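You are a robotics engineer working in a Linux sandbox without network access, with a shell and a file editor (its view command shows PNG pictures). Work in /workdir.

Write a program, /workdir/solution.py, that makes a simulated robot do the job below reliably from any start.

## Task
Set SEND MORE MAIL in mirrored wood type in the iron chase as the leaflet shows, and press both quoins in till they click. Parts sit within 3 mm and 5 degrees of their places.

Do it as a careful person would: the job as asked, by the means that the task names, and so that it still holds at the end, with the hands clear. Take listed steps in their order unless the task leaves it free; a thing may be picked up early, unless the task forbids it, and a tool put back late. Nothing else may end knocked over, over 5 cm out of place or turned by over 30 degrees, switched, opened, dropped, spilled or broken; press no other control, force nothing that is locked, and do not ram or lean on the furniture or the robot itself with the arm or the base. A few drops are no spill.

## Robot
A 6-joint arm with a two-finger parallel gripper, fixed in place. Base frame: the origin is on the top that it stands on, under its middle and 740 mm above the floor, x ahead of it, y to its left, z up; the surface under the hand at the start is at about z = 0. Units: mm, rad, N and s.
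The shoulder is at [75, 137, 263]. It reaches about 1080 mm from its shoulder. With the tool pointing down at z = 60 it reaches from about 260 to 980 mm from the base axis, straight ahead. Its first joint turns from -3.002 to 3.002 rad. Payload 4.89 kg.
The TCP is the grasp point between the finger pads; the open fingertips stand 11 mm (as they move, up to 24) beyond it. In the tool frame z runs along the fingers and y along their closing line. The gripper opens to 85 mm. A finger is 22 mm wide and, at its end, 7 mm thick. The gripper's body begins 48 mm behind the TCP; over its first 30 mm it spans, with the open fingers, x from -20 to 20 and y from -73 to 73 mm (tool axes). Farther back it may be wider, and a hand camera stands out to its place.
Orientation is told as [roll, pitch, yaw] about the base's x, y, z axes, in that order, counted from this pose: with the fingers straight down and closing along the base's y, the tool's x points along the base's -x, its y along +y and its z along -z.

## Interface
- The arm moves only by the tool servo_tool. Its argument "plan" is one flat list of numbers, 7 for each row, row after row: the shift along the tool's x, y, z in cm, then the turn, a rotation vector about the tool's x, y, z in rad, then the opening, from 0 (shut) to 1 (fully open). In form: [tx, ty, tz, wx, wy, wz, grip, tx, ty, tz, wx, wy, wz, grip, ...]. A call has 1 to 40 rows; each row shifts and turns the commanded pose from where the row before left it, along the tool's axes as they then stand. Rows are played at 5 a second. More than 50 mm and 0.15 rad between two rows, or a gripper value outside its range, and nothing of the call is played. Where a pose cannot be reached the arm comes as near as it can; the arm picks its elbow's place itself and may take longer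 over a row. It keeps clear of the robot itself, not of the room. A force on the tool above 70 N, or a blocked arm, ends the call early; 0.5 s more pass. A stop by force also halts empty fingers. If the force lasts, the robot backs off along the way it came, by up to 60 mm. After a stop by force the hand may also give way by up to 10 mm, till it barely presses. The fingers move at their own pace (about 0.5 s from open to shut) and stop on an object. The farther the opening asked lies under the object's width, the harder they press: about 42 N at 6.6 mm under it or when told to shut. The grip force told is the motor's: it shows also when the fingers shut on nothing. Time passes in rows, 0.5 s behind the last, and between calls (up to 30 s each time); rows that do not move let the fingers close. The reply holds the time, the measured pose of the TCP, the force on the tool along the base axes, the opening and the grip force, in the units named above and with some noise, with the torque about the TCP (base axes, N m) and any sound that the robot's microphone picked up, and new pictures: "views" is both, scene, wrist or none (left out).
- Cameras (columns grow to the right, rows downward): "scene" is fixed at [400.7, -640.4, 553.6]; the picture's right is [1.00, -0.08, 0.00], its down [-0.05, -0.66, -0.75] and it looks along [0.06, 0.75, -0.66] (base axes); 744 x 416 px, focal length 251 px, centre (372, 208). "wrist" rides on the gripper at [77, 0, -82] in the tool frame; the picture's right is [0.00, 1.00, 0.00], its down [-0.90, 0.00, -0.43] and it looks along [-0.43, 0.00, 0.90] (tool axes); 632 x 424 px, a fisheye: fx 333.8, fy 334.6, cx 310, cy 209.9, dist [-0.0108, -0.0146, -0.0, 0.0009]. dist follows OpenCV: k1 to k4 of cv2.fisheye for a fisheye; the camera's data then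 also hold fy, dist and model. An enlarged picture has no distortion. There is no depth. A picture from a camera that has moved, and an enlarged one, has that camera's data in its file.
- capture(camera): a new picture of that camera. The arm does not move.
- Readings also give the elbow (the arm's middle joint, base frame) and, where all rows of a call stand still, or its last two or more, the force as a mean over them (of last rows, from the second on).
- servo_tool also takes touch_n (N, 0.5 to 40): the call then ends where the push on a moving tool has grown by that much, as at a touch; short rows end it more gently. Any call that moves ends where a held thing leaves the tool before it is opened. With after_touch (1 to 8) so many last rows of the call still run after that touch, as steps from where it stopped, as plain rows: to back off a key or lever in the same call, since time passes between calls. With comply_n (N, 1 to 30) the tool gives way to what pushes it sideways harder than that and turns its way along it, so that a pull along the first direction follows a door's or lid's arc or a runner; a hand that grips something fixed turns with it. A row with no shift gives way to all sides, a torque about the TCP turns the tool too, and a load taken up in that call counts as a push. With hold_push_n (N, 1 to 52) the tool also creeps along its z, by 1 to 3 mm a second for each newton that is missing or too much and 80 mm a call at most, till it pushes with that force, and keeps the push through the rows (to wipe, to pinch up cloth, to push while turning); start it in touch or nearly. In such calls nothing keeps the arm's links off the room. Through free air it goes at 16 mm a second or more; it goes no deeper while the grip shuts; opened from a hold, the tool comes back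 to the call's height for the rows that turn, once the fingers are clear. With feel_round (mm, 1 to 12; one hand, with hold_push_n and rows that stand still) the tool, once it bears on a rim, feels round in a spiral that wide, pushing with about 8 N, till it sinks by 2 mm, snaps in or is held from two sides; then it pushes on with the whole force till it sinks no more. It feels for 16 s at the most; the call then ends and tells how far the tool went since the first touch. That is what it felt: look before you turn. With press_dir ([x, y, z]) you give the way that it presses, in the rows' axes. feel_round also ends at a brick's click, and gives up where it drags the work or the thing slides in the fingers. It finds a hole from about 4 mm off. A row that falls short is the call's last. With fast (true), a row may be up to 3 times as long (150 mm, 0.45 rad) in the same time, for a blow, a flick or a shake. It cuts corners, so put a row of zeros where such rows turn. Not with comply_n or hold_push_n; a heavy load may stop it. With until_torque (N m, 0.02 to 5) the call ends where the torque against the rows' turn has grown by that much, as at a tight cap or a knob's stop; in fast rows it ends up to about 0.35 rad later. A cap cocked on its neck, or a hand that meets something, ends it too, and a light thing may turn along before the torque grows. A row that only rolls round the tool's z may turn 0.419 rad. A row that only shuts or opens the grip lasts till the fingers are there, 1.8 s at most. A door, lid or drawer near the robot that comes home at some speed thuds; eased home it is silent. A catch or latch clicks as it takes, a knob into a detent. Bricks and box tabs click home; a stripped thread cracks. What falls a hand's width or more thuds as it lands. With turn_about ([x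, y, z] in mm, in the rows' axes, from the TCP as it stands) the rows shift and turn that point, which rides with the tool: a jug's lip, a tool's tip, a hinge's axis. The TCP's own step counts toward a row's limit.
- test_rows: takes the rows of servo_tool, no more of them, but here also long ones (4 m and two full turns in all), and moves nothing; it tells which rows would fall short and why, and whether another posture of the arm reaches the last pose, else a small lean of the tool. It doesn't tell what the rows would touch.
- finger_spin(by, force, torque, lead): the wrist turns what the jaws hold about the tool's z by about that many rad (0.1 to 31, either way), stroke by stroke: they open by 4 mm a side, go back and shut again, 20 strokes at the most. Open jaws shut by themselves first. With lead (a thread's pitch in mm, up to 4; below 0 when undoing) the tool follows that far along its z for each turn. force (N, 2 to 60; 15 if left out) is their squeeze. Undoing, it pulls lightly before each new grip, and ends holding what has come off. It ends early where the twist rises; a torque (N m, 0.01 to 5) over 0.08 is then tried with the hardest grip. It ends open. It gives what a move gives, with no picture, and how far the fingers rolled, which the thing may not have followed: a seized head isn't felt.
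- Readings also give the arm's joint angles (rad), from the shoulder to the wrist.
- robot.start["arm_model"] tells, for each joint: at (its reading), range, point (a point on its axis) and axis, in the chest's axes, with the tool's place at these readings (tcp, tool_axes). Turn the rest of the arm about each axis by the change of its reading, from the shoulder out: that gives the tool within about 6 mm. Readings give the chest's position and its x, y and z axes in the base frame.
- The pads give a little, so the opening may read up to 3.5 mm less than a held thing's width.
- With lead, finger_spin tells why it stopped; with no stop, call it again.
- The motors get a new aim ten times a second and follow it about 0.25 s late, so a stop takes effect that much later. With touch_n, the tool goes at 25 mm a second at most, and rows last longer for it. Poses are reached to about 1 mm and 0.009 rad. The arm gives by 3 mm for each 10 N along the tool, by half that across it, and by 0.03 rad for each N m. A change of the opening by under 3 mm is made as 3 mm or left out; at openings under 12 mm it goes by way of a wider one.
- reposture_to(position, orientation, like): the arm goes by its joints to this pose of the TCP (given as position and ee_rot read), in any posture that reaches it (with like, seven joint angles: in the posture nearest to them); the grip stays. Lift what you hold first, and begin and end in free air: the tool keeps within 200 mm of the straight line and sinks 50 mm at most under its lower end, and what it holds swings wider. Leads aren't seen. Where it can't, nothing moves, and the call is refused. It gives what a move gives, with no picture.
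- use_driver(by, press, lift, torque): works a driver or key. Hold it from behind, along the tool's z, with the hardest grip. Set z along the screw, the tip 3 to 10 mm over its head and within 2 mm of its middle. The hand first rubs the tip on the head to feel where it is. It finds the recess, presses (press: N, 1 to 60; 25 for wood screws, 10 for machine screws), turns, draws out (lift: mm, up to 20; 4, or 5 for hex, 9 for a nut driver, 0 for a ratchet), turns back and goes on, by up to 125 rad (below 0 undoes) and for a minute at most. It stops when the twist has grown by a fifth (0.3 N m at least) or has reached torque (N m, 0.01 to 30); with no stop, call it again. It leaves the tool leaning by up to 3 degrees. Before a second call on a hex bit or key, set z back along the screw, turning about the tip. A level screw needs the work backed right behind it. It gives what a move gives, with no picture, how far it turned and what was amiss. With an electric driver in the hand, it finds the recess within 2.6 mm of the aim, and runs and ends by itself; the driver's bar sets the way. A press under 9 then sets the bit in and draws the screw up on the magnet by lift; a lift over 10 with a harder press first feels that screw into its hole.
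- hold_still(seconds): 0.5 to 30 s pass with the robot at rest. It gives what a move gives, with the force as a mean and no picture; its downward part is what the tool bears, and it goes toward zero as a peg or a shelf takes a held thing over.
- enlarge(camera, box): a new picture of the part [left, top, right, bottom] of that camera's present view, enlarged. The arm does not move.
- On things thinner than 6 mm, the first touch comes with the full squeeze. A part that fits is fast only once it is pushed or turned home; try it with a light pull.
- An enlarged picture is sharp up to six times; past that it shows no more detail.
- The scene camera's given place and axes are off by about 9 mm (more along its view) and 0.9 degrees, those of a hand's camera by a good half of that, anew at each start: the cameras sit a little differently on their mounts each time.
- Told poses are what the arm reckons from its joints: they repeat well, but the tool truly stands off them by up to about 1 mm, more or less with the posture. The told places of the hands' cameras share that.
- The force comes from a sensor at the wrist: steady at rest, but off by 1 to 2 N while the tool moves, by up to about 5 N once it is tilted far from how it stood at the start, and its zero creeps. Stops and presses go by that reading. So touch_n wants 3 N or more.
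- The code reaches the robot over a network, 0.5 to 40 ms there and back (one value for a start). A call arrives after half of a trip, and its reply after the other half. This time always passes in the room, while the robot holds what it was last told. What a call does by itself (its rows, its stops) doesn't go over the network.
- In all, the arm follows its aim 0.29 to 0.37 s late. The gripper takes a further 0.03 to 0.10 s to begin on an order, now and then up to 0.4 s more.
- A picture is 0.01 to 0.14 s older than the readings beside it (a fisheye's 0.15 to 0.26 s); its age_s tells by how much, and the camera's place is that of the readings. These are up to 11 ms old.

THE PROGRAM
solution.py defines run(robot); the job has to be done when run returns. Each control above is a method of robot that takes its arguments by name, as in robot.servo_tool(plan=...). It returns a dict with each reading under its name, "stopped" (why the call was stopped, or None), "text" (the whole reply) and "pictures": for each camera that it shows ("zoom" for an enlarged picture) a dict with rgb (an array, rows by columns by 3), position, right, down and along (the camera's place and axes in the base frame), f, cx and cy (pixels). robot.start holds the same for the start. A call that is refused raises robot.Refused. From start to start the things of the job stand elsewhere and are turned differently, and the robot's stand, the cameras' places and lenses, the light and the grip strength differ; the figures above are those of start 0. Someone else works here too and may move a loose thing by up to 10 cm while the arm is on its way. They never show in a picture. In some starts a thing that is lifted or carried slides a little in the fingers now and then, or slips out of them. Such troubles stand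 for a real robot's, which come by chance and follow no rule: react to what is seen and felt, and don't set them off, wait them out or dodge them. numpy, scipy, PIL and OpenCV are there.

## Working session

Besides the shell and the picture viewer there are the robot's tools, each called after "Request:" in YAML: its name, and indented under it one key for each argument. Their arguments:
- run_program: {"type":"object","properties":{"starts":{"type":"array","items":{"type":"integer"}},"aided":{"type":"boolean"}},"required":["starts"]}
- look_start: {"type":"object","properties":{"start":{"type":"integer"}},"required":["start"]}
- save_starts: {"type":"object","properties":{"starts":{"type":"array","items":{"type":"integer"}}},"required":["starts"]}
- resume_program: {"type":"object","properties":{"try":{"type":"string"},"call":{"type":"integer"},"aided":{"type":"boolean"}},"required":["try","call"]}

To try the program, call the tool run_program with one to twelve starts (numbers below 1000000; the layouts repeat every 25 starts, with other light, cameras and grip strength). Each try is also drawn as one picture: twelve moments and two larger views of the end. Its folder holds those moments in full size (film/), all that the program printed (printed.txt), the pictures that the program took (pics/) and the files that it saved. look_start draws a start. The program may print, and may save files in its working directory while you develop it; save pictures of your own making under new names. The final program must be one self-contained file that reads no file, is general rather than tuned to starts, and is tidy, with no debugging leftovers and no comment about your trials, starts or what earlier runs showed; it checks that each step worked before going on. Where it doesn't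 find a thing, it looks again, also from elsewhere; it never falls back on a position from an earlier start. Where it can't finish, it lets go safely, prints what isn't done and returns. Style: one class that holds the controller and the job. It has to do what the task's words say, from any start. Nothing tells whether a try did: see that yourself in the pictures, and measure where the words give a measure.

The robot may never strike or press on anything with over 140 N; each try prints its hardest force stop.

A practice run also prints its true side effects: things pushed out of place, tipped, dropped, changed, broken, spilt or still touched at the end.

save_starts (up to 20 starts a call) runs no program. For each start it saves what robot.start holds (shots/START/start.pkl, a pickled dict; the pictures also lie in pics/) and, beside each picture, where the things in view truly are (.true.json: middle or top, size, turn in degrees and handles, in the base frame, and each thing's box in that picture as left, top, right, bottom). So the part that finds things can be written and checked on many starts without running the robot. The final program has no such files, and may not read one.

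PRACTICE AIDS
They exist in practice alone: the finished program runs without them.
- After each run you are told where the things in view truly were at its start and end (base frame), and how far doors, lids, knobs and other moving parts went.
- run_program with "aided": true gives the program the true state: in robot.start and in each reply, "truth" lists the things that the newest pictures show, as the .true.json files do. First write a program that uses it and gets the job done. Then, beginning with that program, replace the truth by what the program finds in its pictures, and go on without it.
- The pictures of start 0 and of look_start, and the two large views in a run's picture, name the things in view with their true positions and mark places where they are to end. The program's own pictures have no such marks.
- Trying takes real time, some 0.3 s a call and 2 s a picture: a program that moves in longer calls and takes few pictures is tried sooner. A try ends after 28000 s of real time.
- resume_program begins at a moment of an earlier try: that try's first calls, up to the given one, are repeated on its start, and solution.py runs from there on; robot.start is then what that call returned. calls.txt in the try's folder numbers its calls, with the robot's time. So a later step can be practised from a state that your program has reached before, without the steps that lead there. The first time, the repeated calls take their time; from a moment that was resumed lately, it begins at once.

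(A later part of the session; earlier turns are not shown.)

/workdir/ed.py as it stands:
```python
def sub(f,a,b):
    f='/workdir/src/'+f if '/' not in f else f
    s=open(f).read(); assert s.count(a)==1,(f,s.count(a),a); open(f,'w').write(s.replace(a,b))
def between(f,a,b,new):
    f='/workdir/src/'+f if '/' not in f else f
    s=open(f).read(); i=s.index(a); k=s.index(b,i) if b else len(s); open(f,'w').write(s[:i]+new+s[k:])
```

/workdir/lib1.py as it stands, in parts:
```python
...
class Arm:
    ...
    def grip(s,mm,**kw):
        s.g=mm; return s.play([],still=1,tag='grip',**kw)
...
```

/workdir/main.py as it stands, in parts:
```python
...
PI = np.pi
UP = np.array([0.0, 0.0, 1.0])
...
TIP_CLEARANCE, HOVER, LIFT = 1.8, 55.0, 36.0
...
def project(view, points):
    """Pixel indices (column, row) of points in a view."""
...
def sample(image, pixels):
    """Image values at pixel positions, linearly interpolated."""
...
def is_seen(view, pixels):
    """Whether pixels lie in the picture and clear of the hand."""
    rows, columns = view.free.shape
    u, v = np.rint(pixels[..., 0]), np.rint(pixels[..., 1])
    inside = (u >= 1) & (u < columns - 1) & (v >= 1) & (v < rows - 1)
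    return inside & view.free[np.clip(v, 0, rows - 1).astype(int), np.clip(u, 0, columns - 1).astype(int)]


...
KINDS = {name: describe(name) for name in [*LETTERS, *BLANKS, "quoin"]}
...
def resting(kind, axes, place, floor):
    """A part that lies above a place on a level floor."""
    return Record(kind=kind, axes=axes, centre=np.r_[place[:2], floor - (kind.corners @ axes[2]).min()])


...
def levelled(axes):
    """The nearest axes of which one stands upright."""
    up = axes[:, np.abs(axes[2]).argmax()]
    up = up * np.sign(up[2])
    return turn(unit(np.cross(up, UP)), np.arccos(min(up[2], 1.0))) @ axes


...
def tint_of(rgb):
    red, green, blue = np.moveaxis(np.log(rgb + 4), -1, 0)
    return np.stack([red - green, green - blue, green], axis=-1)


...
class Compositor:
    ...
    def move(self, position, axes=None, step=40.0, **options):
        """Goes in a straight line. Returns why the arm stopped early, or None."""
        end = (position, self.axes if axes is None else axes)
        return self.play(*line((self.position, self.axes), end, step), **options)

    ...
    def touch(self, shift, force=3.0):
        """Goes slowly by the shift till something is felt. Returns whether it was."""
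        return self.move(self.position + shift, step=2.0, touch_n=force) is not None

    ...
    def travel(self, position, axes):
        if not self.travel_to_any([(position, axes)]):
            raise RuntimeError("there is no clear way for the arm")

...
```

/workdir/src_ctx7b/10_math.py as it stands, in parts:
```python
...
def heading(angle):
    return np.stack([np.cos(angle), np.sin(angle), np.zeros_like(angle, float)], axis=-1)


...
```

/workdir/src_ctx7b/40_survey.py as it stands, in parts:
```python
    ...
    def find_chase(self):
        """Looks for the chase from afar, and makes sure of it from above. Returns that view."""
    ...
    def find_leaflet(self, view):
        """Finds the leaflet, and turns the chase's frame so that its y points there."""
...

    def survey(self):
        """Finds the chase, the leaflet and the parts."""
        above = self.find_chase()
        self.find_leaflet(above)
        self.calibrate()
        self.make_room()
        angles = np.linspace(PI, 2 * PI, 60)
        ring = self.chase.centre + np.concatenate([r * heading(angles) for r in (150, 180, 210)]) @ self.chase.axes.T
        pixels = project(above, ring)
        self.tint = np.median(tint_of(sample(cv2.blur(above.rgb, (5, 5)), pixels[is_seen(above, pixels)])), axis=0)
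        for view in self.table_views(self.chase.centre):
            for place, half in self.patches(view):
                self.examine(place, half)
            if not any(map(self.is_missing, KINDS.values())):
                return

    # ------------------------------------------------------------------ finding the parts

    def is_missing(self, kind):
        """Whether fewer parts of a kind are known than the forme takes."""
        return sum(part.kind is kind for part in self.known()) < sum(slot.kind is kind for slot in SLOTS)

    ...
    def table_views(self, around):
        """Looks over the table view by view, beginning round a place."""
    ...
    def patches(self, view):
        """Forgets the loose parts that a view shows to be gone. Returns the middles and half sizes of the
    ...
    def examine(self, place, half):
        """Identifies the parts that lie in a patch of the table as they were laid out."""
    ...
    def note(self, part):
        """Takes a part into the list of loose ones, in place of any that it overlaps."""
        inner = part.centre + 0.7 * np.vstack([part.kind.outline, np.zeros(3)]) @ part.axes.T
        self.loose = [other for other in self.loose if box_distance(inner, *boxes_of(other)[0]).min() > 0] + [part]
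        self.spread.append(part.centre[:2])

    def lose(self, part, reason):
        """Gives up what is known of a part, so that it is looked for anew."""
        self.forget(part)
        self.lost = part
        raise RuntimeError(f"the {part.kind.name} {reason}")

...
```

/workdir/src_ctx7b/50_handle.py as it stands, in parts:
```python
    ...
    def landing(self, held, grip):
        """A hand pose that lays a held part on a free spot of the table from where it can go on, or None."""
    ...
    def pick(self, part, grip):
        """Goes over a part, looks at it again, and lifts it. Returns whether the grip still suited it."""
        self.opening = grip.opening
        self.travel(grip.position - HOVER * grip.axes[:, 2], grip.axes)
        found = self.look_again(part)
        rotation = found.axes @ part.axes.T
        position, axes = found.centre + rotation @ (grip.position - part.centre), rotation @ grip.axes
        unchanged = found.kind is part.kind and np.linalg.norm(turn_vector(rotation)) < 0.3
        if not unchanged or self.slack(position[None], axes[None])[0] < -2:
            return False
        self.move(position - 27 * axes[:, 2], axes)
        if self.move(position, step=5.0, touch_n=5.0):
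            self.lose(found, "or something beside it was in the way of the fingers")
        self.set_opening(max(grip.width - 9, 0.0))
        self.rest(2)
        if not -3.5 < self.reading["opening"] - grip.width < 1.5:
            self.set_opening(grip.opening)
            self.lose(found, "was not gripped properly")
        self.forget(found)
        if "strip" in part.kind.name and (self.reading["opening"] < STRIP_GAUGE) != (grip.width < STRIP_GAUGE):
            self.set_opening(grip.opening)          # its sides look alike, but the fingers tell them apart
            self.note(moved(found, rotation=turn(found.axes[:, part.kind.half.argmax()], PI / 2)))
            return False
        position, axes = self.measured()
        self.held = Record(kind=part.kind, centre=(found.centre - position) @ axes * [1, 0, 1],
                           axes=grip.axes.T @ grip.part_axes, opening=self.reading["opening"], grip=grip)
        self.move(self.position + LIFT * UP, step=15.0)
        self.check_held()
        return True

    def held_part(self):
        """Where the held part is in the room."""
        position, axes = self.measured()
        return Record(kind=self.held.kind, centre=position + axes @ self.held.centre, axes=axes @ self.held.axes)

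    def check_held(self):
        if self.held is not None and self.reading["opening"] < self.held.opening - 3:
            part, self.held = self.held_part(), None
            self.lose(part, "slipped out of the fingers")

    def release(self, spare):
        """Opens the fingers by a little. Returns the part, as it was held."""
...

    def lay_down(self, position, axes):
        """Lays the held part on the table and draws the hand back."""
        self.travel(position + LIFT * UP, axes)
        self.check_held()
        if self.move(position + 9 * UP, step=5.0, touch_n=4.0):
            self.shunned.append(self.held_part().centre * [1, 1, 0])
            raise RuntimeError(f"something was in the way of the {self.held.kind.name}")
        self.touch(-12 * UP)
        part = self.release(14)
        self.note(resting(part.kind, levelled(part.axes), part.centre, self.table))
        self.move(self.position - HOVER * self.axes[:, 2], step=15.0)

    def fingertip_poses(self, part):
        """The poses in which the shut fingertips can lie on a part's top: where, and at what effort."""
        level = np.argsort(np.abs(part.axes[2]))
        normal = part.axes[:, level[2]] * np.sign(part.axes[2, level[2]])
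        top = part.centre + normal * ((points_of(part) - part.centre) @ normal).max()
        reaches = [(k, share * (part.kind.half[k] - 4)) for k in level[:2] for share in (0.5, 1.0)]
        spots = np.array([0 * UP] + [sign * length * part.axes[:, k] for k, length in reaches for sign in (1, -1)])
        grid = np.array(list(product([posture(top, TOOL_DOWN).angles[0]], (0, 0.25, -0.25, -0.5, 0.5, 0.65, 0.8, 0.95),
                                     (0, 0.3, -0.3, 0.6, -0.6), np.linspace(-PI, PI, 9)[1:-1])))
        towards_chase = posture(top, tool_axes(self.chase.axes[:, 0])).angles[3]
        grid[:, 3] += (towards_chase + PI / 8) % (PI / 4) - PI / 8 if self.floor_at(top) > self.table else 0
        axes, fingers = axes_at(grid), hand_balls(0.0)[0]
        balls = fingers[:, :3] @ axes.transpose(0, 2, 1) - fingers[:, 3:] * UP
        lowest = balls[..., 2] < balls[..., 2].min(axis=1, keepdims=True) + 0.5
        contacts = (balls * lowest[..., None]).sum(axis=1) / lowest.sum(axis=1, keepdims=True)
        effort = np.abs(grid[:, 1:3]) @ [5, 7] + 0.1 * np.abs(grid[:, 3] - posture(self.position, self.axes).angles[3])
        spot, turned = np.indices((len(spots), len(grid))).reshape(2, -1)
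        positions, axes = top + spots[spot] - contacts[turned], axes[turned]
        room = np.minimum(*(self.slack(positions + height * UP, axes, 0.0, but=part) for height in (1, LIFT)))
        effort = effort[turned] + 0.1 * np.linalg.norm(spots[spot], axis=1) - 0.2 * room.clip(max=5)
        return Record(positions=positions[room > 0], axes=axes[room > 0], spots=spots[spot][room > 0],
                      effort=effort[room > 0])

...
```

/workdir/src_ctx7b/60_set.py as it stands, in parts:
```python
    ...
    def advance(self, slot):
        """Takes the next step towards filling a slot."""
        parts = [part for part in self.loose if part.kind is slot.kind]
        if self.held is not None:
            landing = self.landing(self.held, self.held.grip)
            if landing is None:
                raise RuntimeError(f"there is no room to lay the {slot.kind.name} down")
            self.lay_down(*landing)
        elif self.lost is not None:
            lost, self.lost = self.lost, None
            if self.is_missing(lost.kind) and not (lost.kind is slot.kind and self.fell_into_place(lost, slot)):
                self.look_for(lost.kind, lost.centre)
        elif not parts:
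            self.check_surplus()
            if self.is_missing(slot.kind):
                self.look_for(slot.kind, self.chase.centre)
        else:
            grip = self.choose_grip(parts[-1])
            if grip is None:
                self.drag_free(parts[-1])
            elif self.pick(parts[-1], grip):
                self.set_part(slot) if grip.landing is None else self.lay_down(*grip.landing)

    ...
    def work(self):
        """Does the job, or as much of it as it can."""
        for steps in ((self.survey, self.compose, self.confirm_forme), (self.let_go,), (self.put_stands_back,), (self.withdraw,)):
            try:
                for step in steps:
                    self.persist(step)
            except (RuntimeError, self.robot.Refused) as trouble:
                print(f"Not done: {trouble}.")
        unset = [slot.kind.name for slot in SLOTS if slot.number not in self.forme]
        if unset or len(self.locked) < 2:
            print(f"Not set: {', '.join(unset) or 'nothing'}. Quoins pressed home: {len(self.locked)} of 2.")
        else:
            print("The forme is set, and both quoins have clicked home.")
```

```bash
cd /workdir && cat src/20_vision_math.py; cat build.sh tails/full.py
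```

```text
def project(view, points):
    """Pixel indices (column, row) of points in a view."""
    local = (points - view.position) @ view.axes
    x, y, z = local[..., 0], local[..., 1], local[..., 2]
    if view.dist is None:
        scale = 1 / np.maximum(z, 1e-3)
    else:
        radius = np.maximum(np.hypot(x, y), 1e-9)
        angle = np.arctan2(radius, z)
        scale = angle * np.polyval(np.r_[view.dist[::-1], 1], angle ** 2) / radius
    return np.stack([view.fx * x * scale + view.cx - 0.5, view.fy * y * scale + view.cy - 0.5], axis=-1)


def remounted(view, mount):
    """The view with its camera shifted and turned from where it was told to be."""
    position, axes = view.told
    return Record(**{**vars(view), "position": position + axes @ mount[:3],
                     "axes": axes @ Rotation.from_rotvec(mount[3:]).as_matrix()})


def clear_of_hand(view, position, axes, opening):
    """The pixels of a hand camera's view that show the room."""
    free = np.ones(view.rgb.shape[:2], np.uint8)
    if view.dist is not None:
        free = cv2.circle(0 * free, (int(view.cx), int(view.cy)), 335, 1, -1)
    ring = np.stack([np.cos(np.arange(12) * PI / 6), np.sin(np.arange(12) * PI / 6)], axis=-1)
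    for *place, radius in np.concatenate(hand_balls(opening)):
        if place[0] < 40 and place[2] > -60:
            centre = position + axes @ place
            across = np.linalg.svd((centre - view.position)[None])[2][1:]
            outline = project(view, centre + 1.1 * radius * ring @ across)
            cv2.fillConvexPoly(free, np.clip(outline, -5000, 5000).astype(np.int32), 0)
    return free > 0


def sample(image, pixels):
    """Image values at pixel positions, linearly interpolated."""
    where = [pixels[..., 1], pixels[..., 0]]
    if image.ndim == 2:
        return map_coordinates(image, where, order=1, mode="nearest")
    return np.stack([map_coordinates(image[..., k], where, order=1, mode="nearest")
                     for k in range(image.shape[2])], axis=-1)


def is_seen(view, pixels):
    """Whether pixels lie in the picture and clear of the hand."""
    rows, columns = view.free.shape
    u, v = np.rint(pixels[..., 0]), np.rint(pixels[..., 1])
    inside = (u >= 1) & (u < columns - 1) & (v >= 1) & (v < rows - 1)
    return inside & view.free[np.clip(v, 0, rows - 1).astype(int), np.clip(u, 0, columns - 1).astype(int)]


def level_grid(centre, yaw, size, step):
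    """Points of a level rectangle; columns run along its x axis, rows along its y axis."""
    x, y = np.meshgrid(*[(np.arange(n) - (n - 1) / 2) * step for n in np.rint(np.array(size) / step).astype(int)])
    return np.asarray(centre, float) + x[..., None] * heading(yaw) + y[..., None] * heading(yaw + PI / 2)


def rectify(view, grid):
    """The view's colours on a grid of points, and where these are seen."""
    pixels = project(view, grid)
    seen = is_seen(view, pixels)
    pixels = np.clip(pixels, -10, 5000).astype(np.float32)
    return cv2.remap(view.rgb, pixels, None, cv2.INTER_LINEAR, borderMode=cv2.BORDER_REPLICATE), seen


def log_grey(rgb):
    return np.log(rgb.mean(axis=-1) + 8).astype(np.float32)


def chase_candidates(view, centre, size, step, yaws):
    """Places where a view shows a dark frame of the chase's size: (score, centre, yaw), best first."""
    found = []
    middle = (INNER + OUTER) / 2
    for yaw in yaws:
        grid = level_grid([centre[0], centre[1], 16], yaw, (size, size), step)
        rgb, seen = rectify(view, grid)
        grey, sides = log_grey(rgb), []
        for axis in (0, 1):
            window = [max(1, int(6 / step))] * 2
            window[1 - axis] = int(1.8 * INNER[1 - axis] / step)
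            band = cv2.blur(grey, tuple(window))
            band[cv2.blur(seen.astype(np.float32), tuple(window)) < 0.7] = np.nan
            for sign in (-1, 1):
                on, inside, outside = (np.roll(band, -sign * round((middle[axis] + shift) / step), 1 - axis)
                                       for shift in (0, -22, 22))
                sides.append(np.clip(np.nan_to_num(np.minimum(inside, outside) - on), -1, 0.6))
        score = (np.mean(sides, axis=0) + np.min(sides, axis=0)) / 2
        score = cv2.GaussianBlur(score, (0, 0), 1.0)
        peaks = np.argwhere((score == maximum_filter(score, int(60 / step))) & (score > 0.05))
        found += [(float(score[r, c]), grid[r, c] * [1, 1, 0], yaw) for r, c in peaks]
    kept = []
    for candidate in sorted(found, key=lambda c: -c[0]):
        if all(np.linalg.norm(candidate[1] - other[1]) > 60 for other in kept):
            kept.append(candidate)
    return kept


def chase_edges(eye, with_bed=False):
    """The frame's edges as seen from a place in the chase's frame: points, and normals towards the lighter side."""
    points, normals = [], []
    for axis, sign in product((0, 1), (-1, 1)):
        offset = sign * eye[axis]
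        edges = [(OUTER, RIM, 1, offset < OUTER[axis]), (INNER, RIM, -1, offset > INNER[axis]),
                 (INNER, RIM, 1, offset < INNER[axis] - 0.25 * eye[2] and not with_bed),
                 (OUTER, BED, 1, offset > OUTER[axis] and with_bed), (INNER, BED, -1, offset < INNER[axis] and with_bed)]
        for half, height, lighter, _ in filter(lambda edge: edge[3], edges):
            line = np.full((21, 3), height - 0.15)
            line[:, axis] = sign * half[axis]
            line[:, 1 - axis] = np.linspace(-0.85, 0.85, 21) * INNER[1 - axis]
            points.append(line)
            normals.append(np.tile(np.eye(3)[axis] * sign * lighter, (21, 1)))
    return np.concatenate(points), np.concatenate(normals)


def edge_pixels(view, image, points, normals, reach):
    """Where the image rises most steeply along each normal, and which of these places count."""
    shifts = np.linspace(-reach, reach, 41)
    pixels = project(view, points[:, None] + shifts[:, None] * normals[:, None])
    slope = gaussian_filter(sample(image, pixels), (0, 1.5), order=(0, 1), mode="nearest")
    best = np.clip(slope.argmax(axis=1), 1, 39)
    before, peak, after = (slope[np.arange(len(best)), best + k] for k in (-1, 0, 1))
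    fraction = np.clip((after - before) / np.maximum(2 * (2 * peak - before - after), 1e-9), -0.5, 0.5)
    shift = shifts[best] + fraction * (shifts[1] - shifts[0])
    good = is_seen(view, pixels).all(axis=1) & (best > 1) & (best < 39) & (peak > 0.15 * np.median(peak))
    return project(view, points + shift[:, None] * normals), good


def edge_misfit(view, points, normals, pixels):
    """How far found edge pixels lie from the edges through these points, in mm along the normals."""
    here = project(view, points)
    along = unit(project(view, points + np.cross(UP, normals)) - here)
    across = np.stack([-along[:, 1], along[:, 0]], axis=-1)
    return dot(pixels - here, across) / dot(project(view, points + normals) - here, across)


def sighting_misfit(view, sighting, centre, axes):
    points, normals, pixels = sighting
    return edge_misfit(view, centre + points @ axes.T, normals @ axes.T, pixels)


def sight_chase(view, chase, reach):
    """The chase's edges as found near where they are expected: points, normals and pixels."""
    points, normals = chase_edges((view.position - chase.centre) @ chase.axes)
    reach += np.linalg.norm(view.position - chase.centre) / view.fx
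    pixels, good = edge_pixels(view, log_grey(view.rgb), chase.centre + points @ chase.axes.T,
                               normals @ chase.axes.T, reach)
    return points[good], normals[good], pixels[good]


def match_chase(view, guess):
    """Where the chase's edges match a view best near a guess, and the share of them that does."""
    grey = cv2.GaussianBlur(log_grey(view.rgb), (0, 0), 1.0)
    points, normals = (column[::2] for column in chase_edges((view.position - guess.centre) @ guess.axes, True))
    pose = np.r_[guess.centre, yaw_of(guess.axes)]
    shifts = np.array(list(product(range(-8, 9), range(-8, 9), (-1, 0, 1), (-1, 0, 1))))
    for margin, step in ((4, [2.5, 2.5, 0, 0.11]), (3, [2.5, 2.5, 8, 0.04]), (2, [0.7, 0.7, 4, 0.015]),
                         (1.5, [0.3, 0.3, 2, 0.005])):
        poses = pose + shifts * step
        inside, outside = (project(view, poses[:, None, :3] + (points + s * normals) @ spin(-poses[:, 3]))
                           for s in (-margin, margin))
        contrast = np.clip((sample(grey, outside) - sample(grey, inside)) / 0.25, -1, 1) * is_seen(view, outside)
        pose = poses[contrast.mean(axis=1).argmax()]
    return Record(centre=pose[:3], axes=spin(pose[3]), score=contrast.mean(axis=1).max())


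def fit_mount(views, matches, chase, trust):
    """The camera's mount and the chase's place that explain the chase's edges in all views."""
    def misfit(p):
        centre = np.r_[p[6:8], chase.centre[2]]
        return np.concatenate([sighting_misfit(remounted(view, p[:6]), sighting, centre, spin(p[8]))
                               for view, sighting in zip(views, sightings)]
                              + [np.repeat((p - first) * weights, 100)])

    sightings = [sight_chase(view, match, 2.5) for view, match in zip(views, matches)]
    pose = first = np.r_[np.zeros(6), chase.centre[:2], yaw_of(chase.axes)]
    weights = np.r_[[0.002] * 3, [1] * 3, trust, trust, 150 * trust]
    for scale in (2.0, 0.6, 0.3):
        fit = least_squares(misfit, pose, loss="cauchy", f_scale=scale, x_scale=[1, 1, 1] + [0.005] * 3 + [1, 1, 0.01])
        pose = fit.x
        found = Record(centre=np.r_[pose[6:8], chase.centre[2]], axes=spin(pose[8]))
        sightings = [sight_chase(remounted(view, pose[:6]), found, 2.0) for view in views]
    return pose[:6], found, np.percentile(np.abs(fit.fun[:-900]), 70)


def fit_stand(views, frame, poses):
    """The best match for a leaflet's white margin, near any of the poses (x, y, yaw) in a frame: (score, stand)."""
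    tints = [cv2.GaussianBlur(np.log(view.rgb + 8), (0, 0), 0.8) for view in views]
    across, up = np.linspace(-200, 200, 24)[:, None] * [1, 0, 0], np.linspace(15, 285, 12)[:, None] * STAND_SLOPE
    points = np.concatenate([across, up + [STAND_HALF_WIDTH, 0, 0], up - [STAND_HALF_WIDTH, 0, 0]])
    inwards = np.repeat([STAND_SLOPE, [-1, 0, 0], [1, 0, 0]], [24, 12, 12], axis=0)
    poses = np.array(list(poses))
    for margin, step in ((6, [3, 2, 0.01]), (3, [1, 0.7, 0.003]), (2.5, [0, 0, 0])):
        axes = frame.axes @ spin(poses[:, 2])
        centres = frame.centre + (axes[:, :, :2] @ poses[:, :2, None])[..., 0]
        score = 0
        for view, tint in zip(views, tints):
            inside, outside = (project(view, centres[:, None] + (points + s * inwards) @ axes.transpose(0, 2, 1))
                               for s in (margin, -margin))
            change = sample(tint, inside) - sample(tint, outside)
            contrast = np.clip(change @ [10, -20, 10], -1, 1) + np.clip(2.5 * np.abs(change[..., 1]), 0, 0.5)
            score = score + (contrast * (is_seen(view, inside) & is_seen(view, outside))).mean(axis=1) / len(views)
        best = score.argmax()
        poses = poses[best] + np.array(list(product(range(-4, 5), repeat=3))) * step
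    return score[best], Record(centre=centres[best], axes=axes[best])


#!/bin/bash
cat src/[0-9]*.py > main.py; cat main.py ${1:+tails/dev.py} $1 > solution.py
def run(robot):
    j = start(robot)
    try: j.work()
    except KeyError as e: print('ABORT', e)
    finally: j.state('end'); j.report()
```

```bash
cd /workdir && cat > /tmp/e1.py <<'EOF'
import sys; sys.path.insert(0,'/workdir')
from ed import *
between('50_handle.py','    def lay_down(self, position, axes):','    def fingertip_poses', '''    def lay_down(self, position, axes):
        """Lays the held part on the table and draws the hand back.

        If it meets something too early in two places, it has slid in the fingers and stands on the table.
        """
        self.travel(position + LIFT * UP, axes)
        self.check_held()
        early = self.move(position + 9 * UP, step=5.0, touch_n=4.0)
        self.check_held()
        if early and not self.held.baulked:
            self.held.baulked = True
            self.shunned.append(self.held_part().centre * [1, 1, 0])
            raise RuntimeError(f"something was in the way of the {self.held.kind.name}")
        if not early:
            self.touch(-12 * UP)
        part = self.release(14)
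        self.note(resting(part.kind, levelled(part.axes), part.centre, self.table))
        self.move(self.position - HOVER * self.axes[:, 2], step=15.0)
        if early:
            self.lose(self.loose[-1], "has slid in the fingers")

''')
sub('50_handle.py','''                           axes=grip.axes.T @ grip.part_axes, opening=self.reading["opening"], grip=grip)
''','''                           axes=grip.axes.T @ grip.part_axes, opening=self.reading["opening"], grip=grip,
                           origin=(position, axes), baulked=False)
''')
sub('60_set.py','''            landing = self.landing(self.held, self.held.grip)
            if landing is None:
                raise RuntimeError(f"there is no room to lay the {slot.kind.name} down")
            self.lay_down(*landing)
''','''            self.lay_down(*(self.landing(self.held, self.held.grip) or self.held.origin))
''')
between('40_survey.py','    def survey(self):','    # ------------------------------------------------------------------ finding the parts','''    def get_bearings(self):
        """Finds the chase and the leaflet, and takes the table's tint from in front of the chase."""
        self.stands = []
        above = self.find_chase()
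        self.find_leaflet(above)
        angles = np.linspace(PI, 2 * PI, 60)
        ring = self.chase.centre + np.concatenate([r * heading(angles) for r in (150, 180, 210)]) @ self.chase.axes.T
        pixels = project(above, ring)
        self.tint = np.median(tint_of(sample(cv2.blur(above.rgb, (5, 5)), pixels[is_seen(above, pixels)])), axis=0)

''')
sub('40_survey.py','''    def is_missing(self, kind):''','''    def find_parts(self):
        """Looks over the table till all the parts are known, or all of it is seen."""
        for view in self.table_views(self.chase.centre):
            for place, half in self.patches(view):
                self.examine(place, half)
            if not any(map(self.is_missing, KINDS.values())):
                return

    def is_missing(self, kind):''')
sub('60_set.py','''        for steps in ((self.survey, self.compose, self.confirm_forme), (self.let_go,), (self.put_stands_back,), (self.withdraw,)):
''','''        job = self.get_bearings, self.calibrate, self.make_room, self.find_parts, self.compose, self.confirm_forme
        for steps in (job, [self.let_go], [self.put_stands_back], [self.withdraw]):
''')
EOF
python3 /tmp/e1.py; grep -n "survey\b" -r src tails sim.py off.py | head; cat src/10_math.py
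```

```text
tails/r.py:3:    j.survey = lambda: None
tails/survey.py:3:    try: j.survey()
tails/survey.py:4:    finally: j.state('survey')

def unit(v):
    return v / np.maximum(np.linalg.norm(v, axis=-1, keepdims=True), 1e-9)


def dot(a, b):
    return np.sum(a * b, axis=-1)


def wrap(angle):
    return (angle + PI) % (2 * PI) - PI


def heading(angle):
    return np.stack([np.cos(angle), np.sin(angle), np.zeros_like(angle, float)], axis=-1)


def turn(axis, angle):
    """Rotation matrices about a unit axis."""
    vector = np.asarray(axis, float) * np.asarray(angle, float)[..., None]
    return Rotation.from_rotvec(vector.reshape(-1, 3)).as_matrix().reshape(vector.shape + (3,))


def turn_vector(matrix):
    return Rotation.from_matrix(matrix).as_rotvec()


def spin(angle):
    return turn(UP, angle)


def yaw_of(axes):
    return np.arctan2(axes[1, 0], axes[0, 0])


def tool_axes(camera_side, pitch=0.0):
    """The hand pointing down, its camera to the given side; a pitch tips the fingers that way."""
    yaw = np.arctan2(-camera_side[1], -camera_side[0])
    return spin(yaw) @ TOOL_DOWN @ turn([0, 1, 0], pitch)


def tip_reach(opening):
    """How far the fingertips stand beyond the TCP."""
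    return float(np.interp(opening, [0, 17, 30, 44, 60, 85], [24.1, 24.2, 23.6, 22.1, 19.2, 10.8]))


def corners(half):
    return np.array(list(product((-1, 1), repeat=3))) * half


def box_distance(points, centre, axes, half):
    """Signed distance from points to a box."""
    excess = np.abs((points - centre) @ axes) - half
    return np.linalg.norm(np.maximum(excess, 0), axis=-1) + np.minimum(excess.max(axis=-1), 0)


def stand_distance(points, stand):
    """Signed distance from points to a leaflet's stand, a wedge with its foot edge along x."""
    local = (points - stand.centre) @ stand.axes
    from_top = local[..., 1:] - [STAND_LEAN, STAND_HEIGHT]
    front, back = STAND_SLOPE[1:], unit(np.array([STAND_LEAN - STAND_DEPTH, STAND_HEIGHT]))
    profile = np.where((from_top @ front > 0) & (from_top @ back > 0), np.linalg.norm(from_top, axis=-1),
                       np.maximum(from_top @ [-front[1], front[0]], from_top @ [back[1], -back[0]]))
    beside = np.abs(local[..., 0]) - STAND_HALF_WIDTH
    return np.hypot(np.maximum(profile, 0), np.maximum(beside, 0)) + np.minimum(np.maximum(profile, beside), 0)


def posture(position, axes):
    """The arm's angles and joint places for tool poses, given singly or as arrays."""
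    fingers = axes[..., 2]
    wrist = position - TOOL_LENGTH * fingers
    offset = wrist - SHOULDER
    radius = np.maximum(np.hypot(offset[..., 0], offset[..., 1]), WRIST_ASIDE)
    base = np.arctan2(offset[..., 1], offset[..., 0]) - np.arcsin(WRIST_ASIDE / radius)
    ahead, aside = heading(base), heading(base + PI / 2)
    link = unit(np.cross(fingers, aside))
    across = np.cross(link, fingers)
    out, height = dot(offset - WRIST_LINK * link, ahead), (offset - WRIST_LINK * link)[..., 2]
    span = np.maximum(np.hypot(out, height), 1.0)
    rise = np.arctan2(height, out) + np.arccos(
        np.clip((UPPER_ARM ** 2 + span ** 2 - FOREARM ** 2) / (2 * UPPER_ARM * span), -1, 1))
    elbow = SHOULDER + UPPER_ARM * (np.cos(rise)[..., None] * ahead + np.sin(rise)[..., None] * UP)
    angles = np.stack([base, np.arctan2(link[..., 2], dot(link, ahead)), np.arcsin(dot(fingers, aside)),
                       np.arctan2(dot(np.cross(across, axes[..., 1]), fingers), dot(across, axes[..., 1]))], -1)
    works = ((span < UPPER_ARM + FOREARM - 6) & (span > 190) & (out > 120)
             & (np.abs(angles) < [2.85, 1.45, 1.04, 2.97]).all(axis=-1))
    return Record(angles=angles, works=works, span=span, elbow=elbow, wrist=wrist, link=link, aside=aside)


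def axes_at(angles):
    """The tool's axes for the angles that posture() gives: base, outward lean, side lean, roll."""
    return (spin(angles[..., 0]) @ turn([0, -1, 0], angles[..., 1]) @ turn([1, 0, 0], angles[..., 2])
            @ TOOL_DOWN @ spin(angles[..., 3]))


def hand_balls(opening):
    """Balls (x, y, z, radius) in the tool frame that cover the fingers, and the rest of the hand."""
    tip, gap = tip_reach(opening), opening / 2
    fingers, body = [], [(0, 0, -60, 30), (0, 0, -95, 42), (-25, 0, -95, 30), (83, 0, -93, 24), (55, 0, -100, 18)]
    for side in (-1, 1):
        fingers += [(x, side * (gap + 3.3), tip - 3.3, 3.6) for x in (-8.2, -4, 0, 4, 8.2)]
        fingers += [(x, side * (gap + 6.5), tip - back, 7) for x in (-4.5, 4.5) for back in (12, 20, 30)]
        body += [(0, side * (gap + 16), tip - 48, 14), (0, side * (gap / 2 + 35), -52, 20),
                 (0, side * (gap / 2 + 30), -72, 22)]
    return np.array(fingers, float), np.array(body, float)


def arm_balls(position, axes):
    """Centres and radii of balls that cover the arm's links for an array of tool poses."""
    arm = posture(position, axes)
    fingers, aside = axes[..., 2], arm.aside
    knuckle = arm.wrist - WRIST_LINK * arm.link
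    links = [(SHOULDER + 133 * aside, arm.elbow + 133 * aside, [74] * 3 + [50] * 9 + [76] * 3),
             (arm.elbow + 7 * aside, knuckle - 127 * aside, [71, 71, 71, 64, 47, 43, 43, 43, 50, 59, 62, 65, 65]),
             (knuckle - 90 * aside, knuckle, [42] * 4),
             (knuckle - 23 * arm.link, arm.wrist, [45] * 5),
             (arm.wrist - 25 * fingers, position - 125 * fingers, [44] * 6)]
    centres = [a + (b - a) * t for a, b, radii in links for t in np.linspace(0, 1, len(radii))]
    return np.stack(centres, axis=-2), np.concatenate([radii for _, _, radii in links]), arm.works


def stack(poses):
    return np.array([pose[0] for pose in poses]), np.array([pose[1] for pose in poses])


def line(start, end, step=40.0, turn_step=0.12):
    """Poses on the straight line between two (position, axes) pairs, the first left out."""
    vector = turn_vector(end[1] @ start[1].T)
    angle = np.linalg.norm(vector)
    count = int(max(1, np.ceil(np.linalg.norm(end[0] - start[0]) / step), np.ceil(angle / turn_step)))
    t = np.arange(1, count + 1) / count
    return start[0] + t[:, None] * (end[0] - start[0]), turn(unit(vector), t * angle) @ start[1]


def sweep(start, end):
    """Like line(), but turning the wrist's joints evenly, the long way round if need be."""
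    first, last = posture(*start).angles, posture(*end).angles
    change = np.abs(last - first)
    angle = change[1] + change[2] + abs((last - first) @ [1, 0, 0, -1]) + 0.5 * change[0]
    count = int(max(1, np.ceil(np.linalg.norm(end[0] - start[0]) / 40), np.ceil(angle / 0.13)))
    t = np.arange(1, count + 1)[:, None] / count
    return start[0] + t * (end[0] - start[0]), axes_at(first + t * (last - first))


def halfway(positions, axes):
    """The poses in the middle between neighbouring ones."""
    turns = turn_vector(axes[1:] @ axes[:-1].transpose(0, 2, 1))
    return (positions[1:] + positions[:-1]) / 2, Rotation.from_rotvec(turns / 2).as_matrix() @ axes[:-1]
```

```bash
cd /workdir && cat src/05_kit.py src/25_parts.py | tail -n +1 | head -375
```

```text
# Tints of the materials against the table's: log of red/green, of green/blue, and of green.
TINTS = {"table": [(0.0, 0.0, -0.2), (0.05, 0.08, -0.7)], "grey": [(0.03, -0.10, -0.4)],
         "wood": [(0.31, 0.43, -0.5), (0.26, 0.31, -0.7)], "dark": [(0.22, -0.02, -1.1), (0.12, -0.06, -0.7)],
         "pale": [(0.18, 0.20, 0.05)], "red": [(0.50, 0.23, -0.7)], "brass": [(0.28, 0.68, -0.4)]}

# The letters' widths, and the outlines of their mirrored faces as x, y pairs in half millimetres.
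LETTERS = {
    "S": (27, "-7 -39 -15 -35 -21 -28 -24 -19 -24 -8 -21 0 -16 6 -8 10 1 13 4 17 2 21 -3 21 -7 18 -7 13 -23 13 "
              "-23 20 -20 28 -14 35 -7 38 0 39 6 38 13 35 20 28 23 20 23 9 20 1 15 -5 8 -9 -3 -13 -6 -16 -4 -20 "
              "1 -21 6 -19 8 -12 24 -12 24 -19 21 -28 14 -35 6 -39"),
    "E": (24, "-21 -39 -21 -20 4 -20 4 -9 -17 -9 -17 10 4 10 4 20 -21 20 -21 39 21 39 21 -39"),
    "N": (32, "-29 -39 -29 39 -11 39 -11 6 11 39 29 39 29 -39 11 -39 11 -6 -11 -39"),
    "D": (31, "-14 -35 -24 -22 -28 0 -24 22 -14 35 2 39 28 39 28 -39 2 -39, 8 -19 8 19 -3 17 -7 12 -8 0 -7 -12 -3 -17"),
    "M": (35, "-32 -39 -32 39 -8 39 0 -1 8 39 32 39 32 -39 15 -39 15 -2 6 -39 -6 -39 -15 -2 -15 -39"),
    "O": (29, "0 -39 -10 -36 -18 -29 -24 -17 -26 0 -24 17 -18 29 -10 36 0 39 10 36 18 29 24 17 26 0 24 -17 18 -29 "
              "10 -36, 0 -20 6 -17 9 -7 9 7 6 17 0 20 -6 17 -9 7 -9 -7 -6 -17"),
    "R": (26, "-23 -39 -13 -7 -20 1 -23 10 -23 21 -18 32 -8 39 23 39 23 -39 6 -39 6 -11 3 -11 -6 -39, "
              "-4 8 6 7 6 21 -2 21 -6 15"),
    "A": (30, "27 -39 11 -39 8 -28 -8 -28 -11 -39 -27 -39 -9 39 9 39, 5 -10 0 14 -5 -10"),
    "I": (13, "-10 -39 -10 39 10 39 10 -39"),
    "L": (22, "-19 -39 -19 -18 3 -18 3 39 19 39 19 -39")}

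# The other parts' sizes and materials. A quoin is a steel block with a brass key on top.
BLANKS = {"spacer": ((14, 42, 16), "pale"), "reglet": ((114, 8.5, 16), "pale"),
          "side strip": ((17, 143, 16), "red"), "foot strip": ((131, 17, 16), "dark")}
STRIP_GAUGE = 16.5                                      # between a strip's height and its width
QUOIN_BODY, QUOIN_KEY = (36, 18, 14), (24, 12, 8)
TYPE_LENGTH, TYPE_BODY, TYPE_FACE = 42.0, 20.0, 3.0
TYPE_TOP = BED + TYPE_BODY + TYPE_FACE
LINES = (("S", "E", "N", "D"), ("M", "O", "R", "E"), ("M", "A", "I", "L", "spacer"))


def describe(name):
    """A kind of part: its blocks (middle, half size, material) about the middle of its body, and its face."""
    face, upper = [], None
    if name in LETTERS:
        width, outlines = LETTERS[name]
        body, material = (width, TYPE_LENGTH, TYPE_BODY), "wood"
        upper = (width - 3, TYPE_LENGTH - 3, TYPE_FACE), "ink"
        face = [np.array(outline.split(), float).reshape(-1, 2) / 2 for outline in outlines.split(",")]
    elif name in BLANKS:
        body, material = BLANKS[name]
    else:
        body, material, upper = QUOIN_BODY, "steel", (QUOIN_KEY, "brass")
    half = np.array(body) / 2
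    blocks = [(np.zeros(3), half, material)]
    if upper:
        blocks.append((UP * (half[2] + upper[0][2] / 2), np.array(upper[0]) / 2, upper[1]))
    alike = [np.eye(3)] + [spin(PI)] * (name not in LETTERS or name in "NOI")
    if name in BLANKS:
        alike += [turn([1, 0, 0], PI), turn([0, 1, 0], PI)]
    points = np.concatenate([middle + corners(size) for middle, size, _ in blocks])
    along = np.eye(3)[half.argmax()]
    rings = [corners(half * (1 - along)) + t * half * along for t in np.linspace(-0.8, 0.8, int(half.max() / 6))]
    outline = np.unique(np.concatenate([points] + rings), axis=0)
    return Record(name=name, half=half, blocks=blocks, face=face, alike=alike, corners=points, outline=outline,
                  radius=np.linalg.norm(points, axis=1).max())


KINDS = {name: describe(name) for name in [*LETTERS, *BLANKS, "quoin"]}

# The ways to lie on a level top: upright, on either long side, on either end, and face down.
RESTS = [np.eye(3), turn([1, 0, 0], PI / 2), turn([1, 0, 0], -PI / 2), turn([0, 1, 0], PI / 2),
         turn([0, 1, 0], -PI / 2), turn([1, 0, 0], PI)]


def lay_out():
    """The slots of the forme in the leaflet's order: the kind of part, and its middle in the chase's frame."""
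    slots, top = [], INNER[1]

    def add(name, x, y):
        slots.append(Record(number=len(slots), kind=KINDS[name], centre=np.array([x, y, BED + KINDS[name].half[2]])))

    for names in (LINES[0], ["reglet"], LINES[1], ["reglet"], LINES[2]):
        right = INNER[0]
        for name in names:
            add(name, right - KINDS[name].half[0], top - KINDS[name].half[1])
            right -= 2 * KINDS[name].half[0]
        top -= 2 * KINDS[names[0]].half[1]
    add("side strip", (right - INNER[0]) / 2, INNER[1] - KINDS["side strip"].half[1])
    add("foot strip", 0.0, top - KINDS["foot strip"].half[1])
    top -= 2 * KINDS["foot strip"].half[1]
    for sign in (1, -1):
        add("quoin", sign * INNER[0] / 2, (top - INNER[1]) / 2)
    return slots


SLOTS = lay_out()
LINE_ENDS = (3, 8, 14)


def flips_needed(kind, up, depth=3):
    """How many quarter turns in the hand bring a part upright, given its axis that points up."""
    if any((alike @ up)[2] > 0.9 for alike in kind.alike):
        return 0
    if depth == 0:
        return 9
    closings = [axis for axis, half in zip(np.eye(3), kind.half) if abs(axis @ up) < 0.5 and half < 30]
    return 1 + min(flips_needed(kind, sign * np.cross(axis, up), depth - 1) for axis in closings for sign in (1, -1))


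def usual_rests(kind):
    return {"reglet": RESTS[1:2], "quoin": RESTS[:2]}.get(kind.name, RESTS[:1])


def all_rests(kind):
    """The ways to lie that look different."""
    numbers = {"side strip": (0, 1), "foot strip": (0, 3), "reglet": (0, 1, 3), "spacer": (0, 1, 3),
               "quoin": (0, 1, 3, 5)}
    return [RESTS[k] for k in numbers.get(kind.name, range(6))]


def resting(kind, axes, place, floor):
    """A part that lies above a place on a level floor."""
    return Record(kind=kind, axes=axes, centre=np.r_[place[:2], floor - (kind.corners @ axes[2]).min()])


def moved(part, shift=0.0, rotation=None):
    return Record(**{**vars(part), "centre": part.centre + shift,
                     "axes": part.axes if rotation is None else rotation @ part.axes})


def levelled(axes):
    """The nearest axes of which one stands upright."""
    up = axes[:, np.abs(axes[2]).argmax()]
    up = up * np.sign(up[2])
    return turn(unit(np.cross(up, UP)), np.arccos(min(up[2], 1.0))) @ axes


def in_hand(part, grip):
    """A part's pose in the frame of the tool that grips it."""
    return Record(kind=part.kind, centre=(part.centre - grip.position) @ grip.axes, axes=grip.axes.T @ grip.part_axes)


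def setting_way(kind):
    """How a part is held to be set: the axis that the fingers close along, its width there, the place of
    the fingertips in its frame, and how far short of its slot it is let down."""
    half = kind.half
    clear_of_neighbour = min(0.0, half[0] - PAD_HALF_WIDTH - 2)
    closing, tips, short = {"reglet": (1, (0, 0, 4), 20), "spacer": (1, (clear_of_neighbour, 0, 4), 18.5),
                            "side strip": (0, (0, -27, 10.5), 10), "foot strip": (1, (0, 0, 11), 12),
                            "quoin": (1, (0, 0, 17), 0)}.get(kind.name, (1, (clear_of_neighbour, 0, 11.5), 14))
    width = QUOIN_KEY[1] if kind.name == "quoin" else 2 * half[closing]
    return Record(closing=closing, width=width, tips=np.array(tips, float) - half[2] * UP, short=short)


def points_of(part):
    return part.centre + part.kind.corners @ part.axes.T


def outline_of(part):
    return part.centre + part.kind.outline @ part.axes.T


def is_askew(part):
    return getattr(part, "askew", False)


def boxes_of(part):
    return [(part.centre + part.axes @ middle, part.axes, half) for middle, half, _ in part.kind.blocks]


def tint_of(rgb):
    red, green, blue = np.moveaxis(np.log(rgb + 4), -1, 0)
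    return np.stack([red - green, green - blue, green], axis=-1)


def table_tint(view, expected):
    """The tint that the table has in this view's light."""
    tints = tint_of(cv2.blur(view.rgb, (5, 5))[::5, ::5][view.free[::5, ::5]])
    off = tints - expected
    near = (np.abs(off) < [0.08, 0.09, 1.0]).all(axis=1) & (off[:, 1] - off[:, 0] > -0.07)
    return np.median(tints[near], axis=0) if near.mean() > 0.1 else expected


def make_canvas(view, centre, size, step, axes=None):
    """A view laid onto a plane, with how well each point of it matches each material, from -1 to 1."""
    axes = np.eye(3) if axes is None else axes
    span = (np.arange(int(size / step)) - int(size / step) // 2) * step
    rgb, seen = rectify(view, centre + span[:, None] * axes[:, 0] + span[:, None, None] * axes[:, 1])
    tints = tint_of(cv2.GaussianBlur(rgb, (0, 0), 0.8)) - view.tint.astype(np.float32)
    distances = np.stack([np.min([(tints - np.float32(tint)) ** 2 @ np.float32([1, 0.6, 0.004]) for tint in samples], 0)
                          for samples in TINTS.values()]) ** 0.5
    nearest, second = np.partition(distances, 1, axis=0)[:2]
    margins = np.clip((np.where(distances == nearest, second, nearest) - distances) / 0.03, -1, 1)
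    matches = dict(zip(TINTS, margins))
    matches["coloured"] = np.clip((distances[:2].min(axis=0) - distances[2:].min(axis=0)) / 0.03, -1, 1)
    matches["ink"] = np.where(np.maximum(matches["dark"], matches["grey"]) > 0, matches["dark"].clip(0.4), matches["dark"])
    matches["ink"] = np.maximum(matches["ink"], matches["red"].clip(max=0.7))    # the wood reddens a face's walls
    warm = np.max([matches[name] for name in ("wood", "pale", "brass", "dark")], axis=0)
    matches["steel"] = np.maximum(matches["grey"], np.minimum(warm, 0.1))       # bright metal mirrors what is near
    matches["brass"] = np.maximum(matches["brass"], np.minimum(warm, 0.0))
    matches["wood"] = np.maximum(matches["wood"], np.minimum(matches["pale"], 0.0))
    return Record(eye=view.position, corner=centre + span[0] * (axes[:, 0] + axes[:, 1]), axes=axes, step=step,
                  seen=seen, matches={name: (match * seen).astype(np.float32) for name, match in matches.items()})


def on_canvas(canvas, points):
    """Where points appear on a canvas, as (column, row)."""
    eye, local = (canvas.eye - canvas.corner) @ canvas.axes, (points - canvas.corner) @ canvas.axes
    return (eye[:2] + (local[:, :2] - eye[:2]) * (eye[2] / (eye[2] - local[:, 2:]))) / canvas.step


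def paint(canvas, part, tops_only=False):
    """How a part would look on a canvas: a layer for each of its blocks, and the place of their first pixel."""
    kind = part.kind
    outline = on_canvas(canvas, points_of(part))
    first = np.floor(outline.min(axis=0)).astype(int) - 1
    layers = np.zeros((*np.ceil(outline.max(axis=0) - first + 2).astype(int).clip(1, 2000)[::-1], 2), np.uint8)
    eye = (canvas.eye - part.centre) @ part.axes

    def fixed(points):
        return np.rint((on_canvas(canvas, part.centre + points @ part.axes.T) - first) * 16).astype(np.int32)

    for k in sorted(range(len(kind.blocks)), reverse=bool(eye[2] < kind.half[2])):
        middle, half, material = kind.blocks[k]
        points, colour = middle + corners(half), 255.0 * np.eye(2)[k]
        top = points[(points - middle) @ part.axes[2] > 0]
        if k and kind.face and eye[2] > 0.3 * np.linalg.norm(eye):
            for rise, shade in ((-1, (128, 128)), (0, (128, 128)), (1, colour)):      # its walls may look like either
                loops = [fixed(np.c_[loop, np.full(len(loop), middle[2] + rise * half[2])]) for loop in kind.face]
                cv2.fillPoly(layers, loops, shade, cv2.LINE_AA, 4)
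            continue
        if not tops_only:
            faint = 0.06 if material == "steel" else 1.0
            cv2.fillConvexPoly(layers, cv2.convexHull(fixed(points)), faint * colour, cv2.LINE_AA, 4)
        if tops_only or material == "steel":
            cv2.fillConvexPoly(layers, cv2.convexHull(fixed(top)), colour, cv2.LINE_AA, 4)
    return layers.astype(np.float32) / 255, first


def cut_out(image, first, shape):
    """The piece of an image that begins at (column, row), with zeros where it overhangs."""
    shift = np.float32([[1, 0, -first[0]], [0, 1, -first[1]]])
    return cv2.warpAffine(image, shift, shape[1::-1], flags=cv2.INTER_NEAREST)


def silhouette(canvas, part, margin):
    """The places of a canvas that a part covers, with a margin round it."""
    mask = np.zeros(canvas.seen.shape, np.uint8)
    outline = on_canvas(canvas, points_of(part))
    hull = cv2.convexHull(np.rint(np.clip(outline, -5000, 5000)).astype(np.int32))
    cv2.fillConvexPoly(mask, hull, 1)
    cv2.polylines(mask, [hull], True, 1, 1 + int(2 * margin / canvas.step))
    return mask > 0


def erase(canvas, part):
    """Takes out of a canvas what a known part accounts for."""
    layers, first = paint(canvas, part)
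    explained = np.zeros(canvas.seen.shape, bool)
    for k, (_, _, material) in enumerate(part.kind.blocks):
        layer = cv2.dilate(cut_out(np.ascontiguousarray(layers[..., k]), -first, canvas.seen.shape), np.ones((7, 7)))
        explained |= (layer > 0.1) & (canvas.matches[material] > -0.2)
    for match in canvas.matches.values():
        match[explained] = -0.2


def agreement(canvas, part, tops_only=False):
    """The area on which a canvas bears a part out less that on which it does not, and the part's whole area."""
    layers, first = paint(canvas, part, tops_only)
    score = sum(float(np.sum(layers[..., k] * cut_out(canvas.matches[material], first, layers.shape)))
                for k, (_, _, material) in enumerate(part.kind.blocks))
    return score * canvas.step ** 2, float(layers.sum()) * canvas.step ** 2


def seen_area(canvas, part):
    layers, first = paint(canvas, part)
    return float(np.sum(layers.sum(axis=-1) * cut_out(canvas.seen.astype(np.float32), first, layers.shape))) * canvas.step ** 2


def is_fragment(canvas, part):
    """Whether what looks like a part is a piece of something bigger."""
    sides = [half * axis for axis, half in zip(part.axes.T, part.kind.half) if abs(axis[2]) < 0.7]
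    shifted = [agreement(canvas, moved(part, share * side))[0] for side in sides for share in (-0.6, 0.6)]
    return max(shifted) > 0.88 * agreement(canvas, part)[0]


def rated(canvases, part, tops_only=False):
    """A part with its score on some canvases, and the share of the best possible score that this is."""
    score, area = np.sum([agreement(canvas, part, tops_only) for canvas in canvases], axis=0)
    return Record(**{**vars(part), "score": score, "quality": score / max(area, 1.0)})


def is_there(part):
    """Whether a part that was rated in the forme is borne out."""
    return part.quality > (0.45 if part.kind.face else 0.2)


def best_of(parts):
    return max(filter(None, parts), key=lambda part: part.score, default=None)


def refine(canvases, part, shifts, pivots, reach=1.6, tops_only=False):
    """The best pose near a part's, shifting it along some directions and turning it about others."""
    part = rated(canvases, part, tops_only)
    for step in reach / 2.0 ** np.arange(int(np.log2(reach / 0.1)) + 1):
        changes = [(s * step * shift, None) for shift in shifts for s in (1, -1)]
        levers = [np.linalg.norm(np.cross(part.kind.corners, pivot @ part.axes), axis=1).max() for pivot in pivots]
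        changes += [(0.0, turn(pivot, s * step / lever)) for pivot, lever in zip(pivots, levers) for s in (1, -1)]
        for _ in range(6):
            before = part
            for change in changes:
                part = best_of([part, rated(canvases, moved(part, *change), tops_only)])
            if part is before:
                break
    return part


def refine_lying(canvas, part, reach=1.6, tops_only=False):
    level = levelled(part.axes).T[np.argsort(np.abs(part.axes[2]))[:2]]
    return refine([canvas], part, level, [UP], reach, tops_only)


def reread(canvas, letter):
    """The upright letter, either way round, that matches a canvas best in the place of a like one."""
    kinds = [kind for kind in KINDS.values() if kind.face and abs(kind.half[0] - letter.kind.half[0]) < 3]
    return best_of(refine_lying(canvas, Record(kind=kind, centre=letter.centre, axes=spin(angle) @ letter.axes))
                   for kind in kinds for angle in (0, PI)[:3 - len(kind.alike)])


def fit_freely(canvases, place, kind, floors):
    """The pose, level or not, that explains canvases seen from several sides best; or None."""
    guesses = [identify(canvas, place, 22.0, floor, [kind], lambda _: [rest])
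               for canvas, floor, rest in product(canvases, (floors[0], floors[0] + 12), all_rests(kind))]
    guesses = sorted((rated(canvases, guess) for guess in guesses if guess), key=lambda guess: -guess.score)
    distinct = []
    for guess in guesses:
        if all(np.trace(guess.axes.T @ other.axes) < 2.9 for other in distinct):
            distinct.append(guess)
    found = best_of(refine(canvases, guess, np.eye(3), guess.axes.T, 6.4) for guess in distinct[:8])
    if found is None:
        return None
    found = refine(canvases, found, found.axes.T, found.axes.T, 3.2)
    level = levelled(found.axes)
    lying = best_of(refine(canvases, resting(kind, level, found.centre, floor), np.eye(3)[:2], [UP]) for floor in floors)
    return lying if lying.quality > found.quality - 0.05 else Record(**vars(found), askew=True)


def identify(canvas, place, reach, floor, kinds, rests):
    """The part that best explains a level canvas within reach of a place, or None."""
    shrink = max(1, round(1.5 / canvas.step))
    coarse = Record(**{**vars(canvas), "step": canvas.step * shrink,
                       "corner": canvas.corner + (shrink - 1) / 2 * canvas.step * np.array([1, 1, 0])})
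    matches = {name: cv2.resize(match, None, fx=1 / shrink, fy=1 / shrink, interpolation=cv2.INTER_AREA)
               for name, match in canvas.matches.items()}
    margin, found = int(reach / coarse.step) + 1, []
    near = np.rint(on_canvas(coarse, place[None])[0]).astype(int) - margin - 6
    amounts = {name: cut_out(match.clip(0), near, (2 * margin + 12,) * 2).sum() * coarse.step ** 2
               for name, match in matches.items()}
    for kind in kinds:
        if amounts["brass" if kind.name == "quoin" else kind.blocks[0][2]] < 12:
            continue
        for rest in rests(kind):
            trials = []
            full_turn = not any(np.allclose(spin(PI) @ rest, rest @ alike) for alike in kind.alike)
            for yaw in np.arange(0, PI * (1 + full_turn), 4.0 / kind.radius):
                part = resting(kind, spin(yaw) @ rest, place, floor)
                layers, first = paint(coarse, part)
                scores = sum(cv2.matchTemplate(cut_out(matches[material], first - margin, tuple(np.add(layers.shape, 2 * margin))),
                                               np.ascontiguousarray(layers[..., k]), cv2.TM_CCORR)
                             for k, (_, _, material) in enumerate(kind.blocks))
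                _, score, _, (column, row) = cv2.minMaxLoc(scores)
                nearer = 1 - (part.centre[2] - canvas.corner[2]) / (canvas.eye[2] - canvas.corner[2])
                trials.append((score, moved(part, np.r_[column - margin, row - margin, 0] * coarse.step * nearer)))
            found.append(max(trials, key=lambda trial: trial[0]))
    finalists = [refine_lying(canvas, part) for _, part in sorted(found, key=lambda trial: -trial[0])[:4]]
    finalists += [refine_lying(canvas, moved(part, rotation=spin(PI))) for part in finalists[:2] if part.kind.face]
    return best_of(finalists)
```

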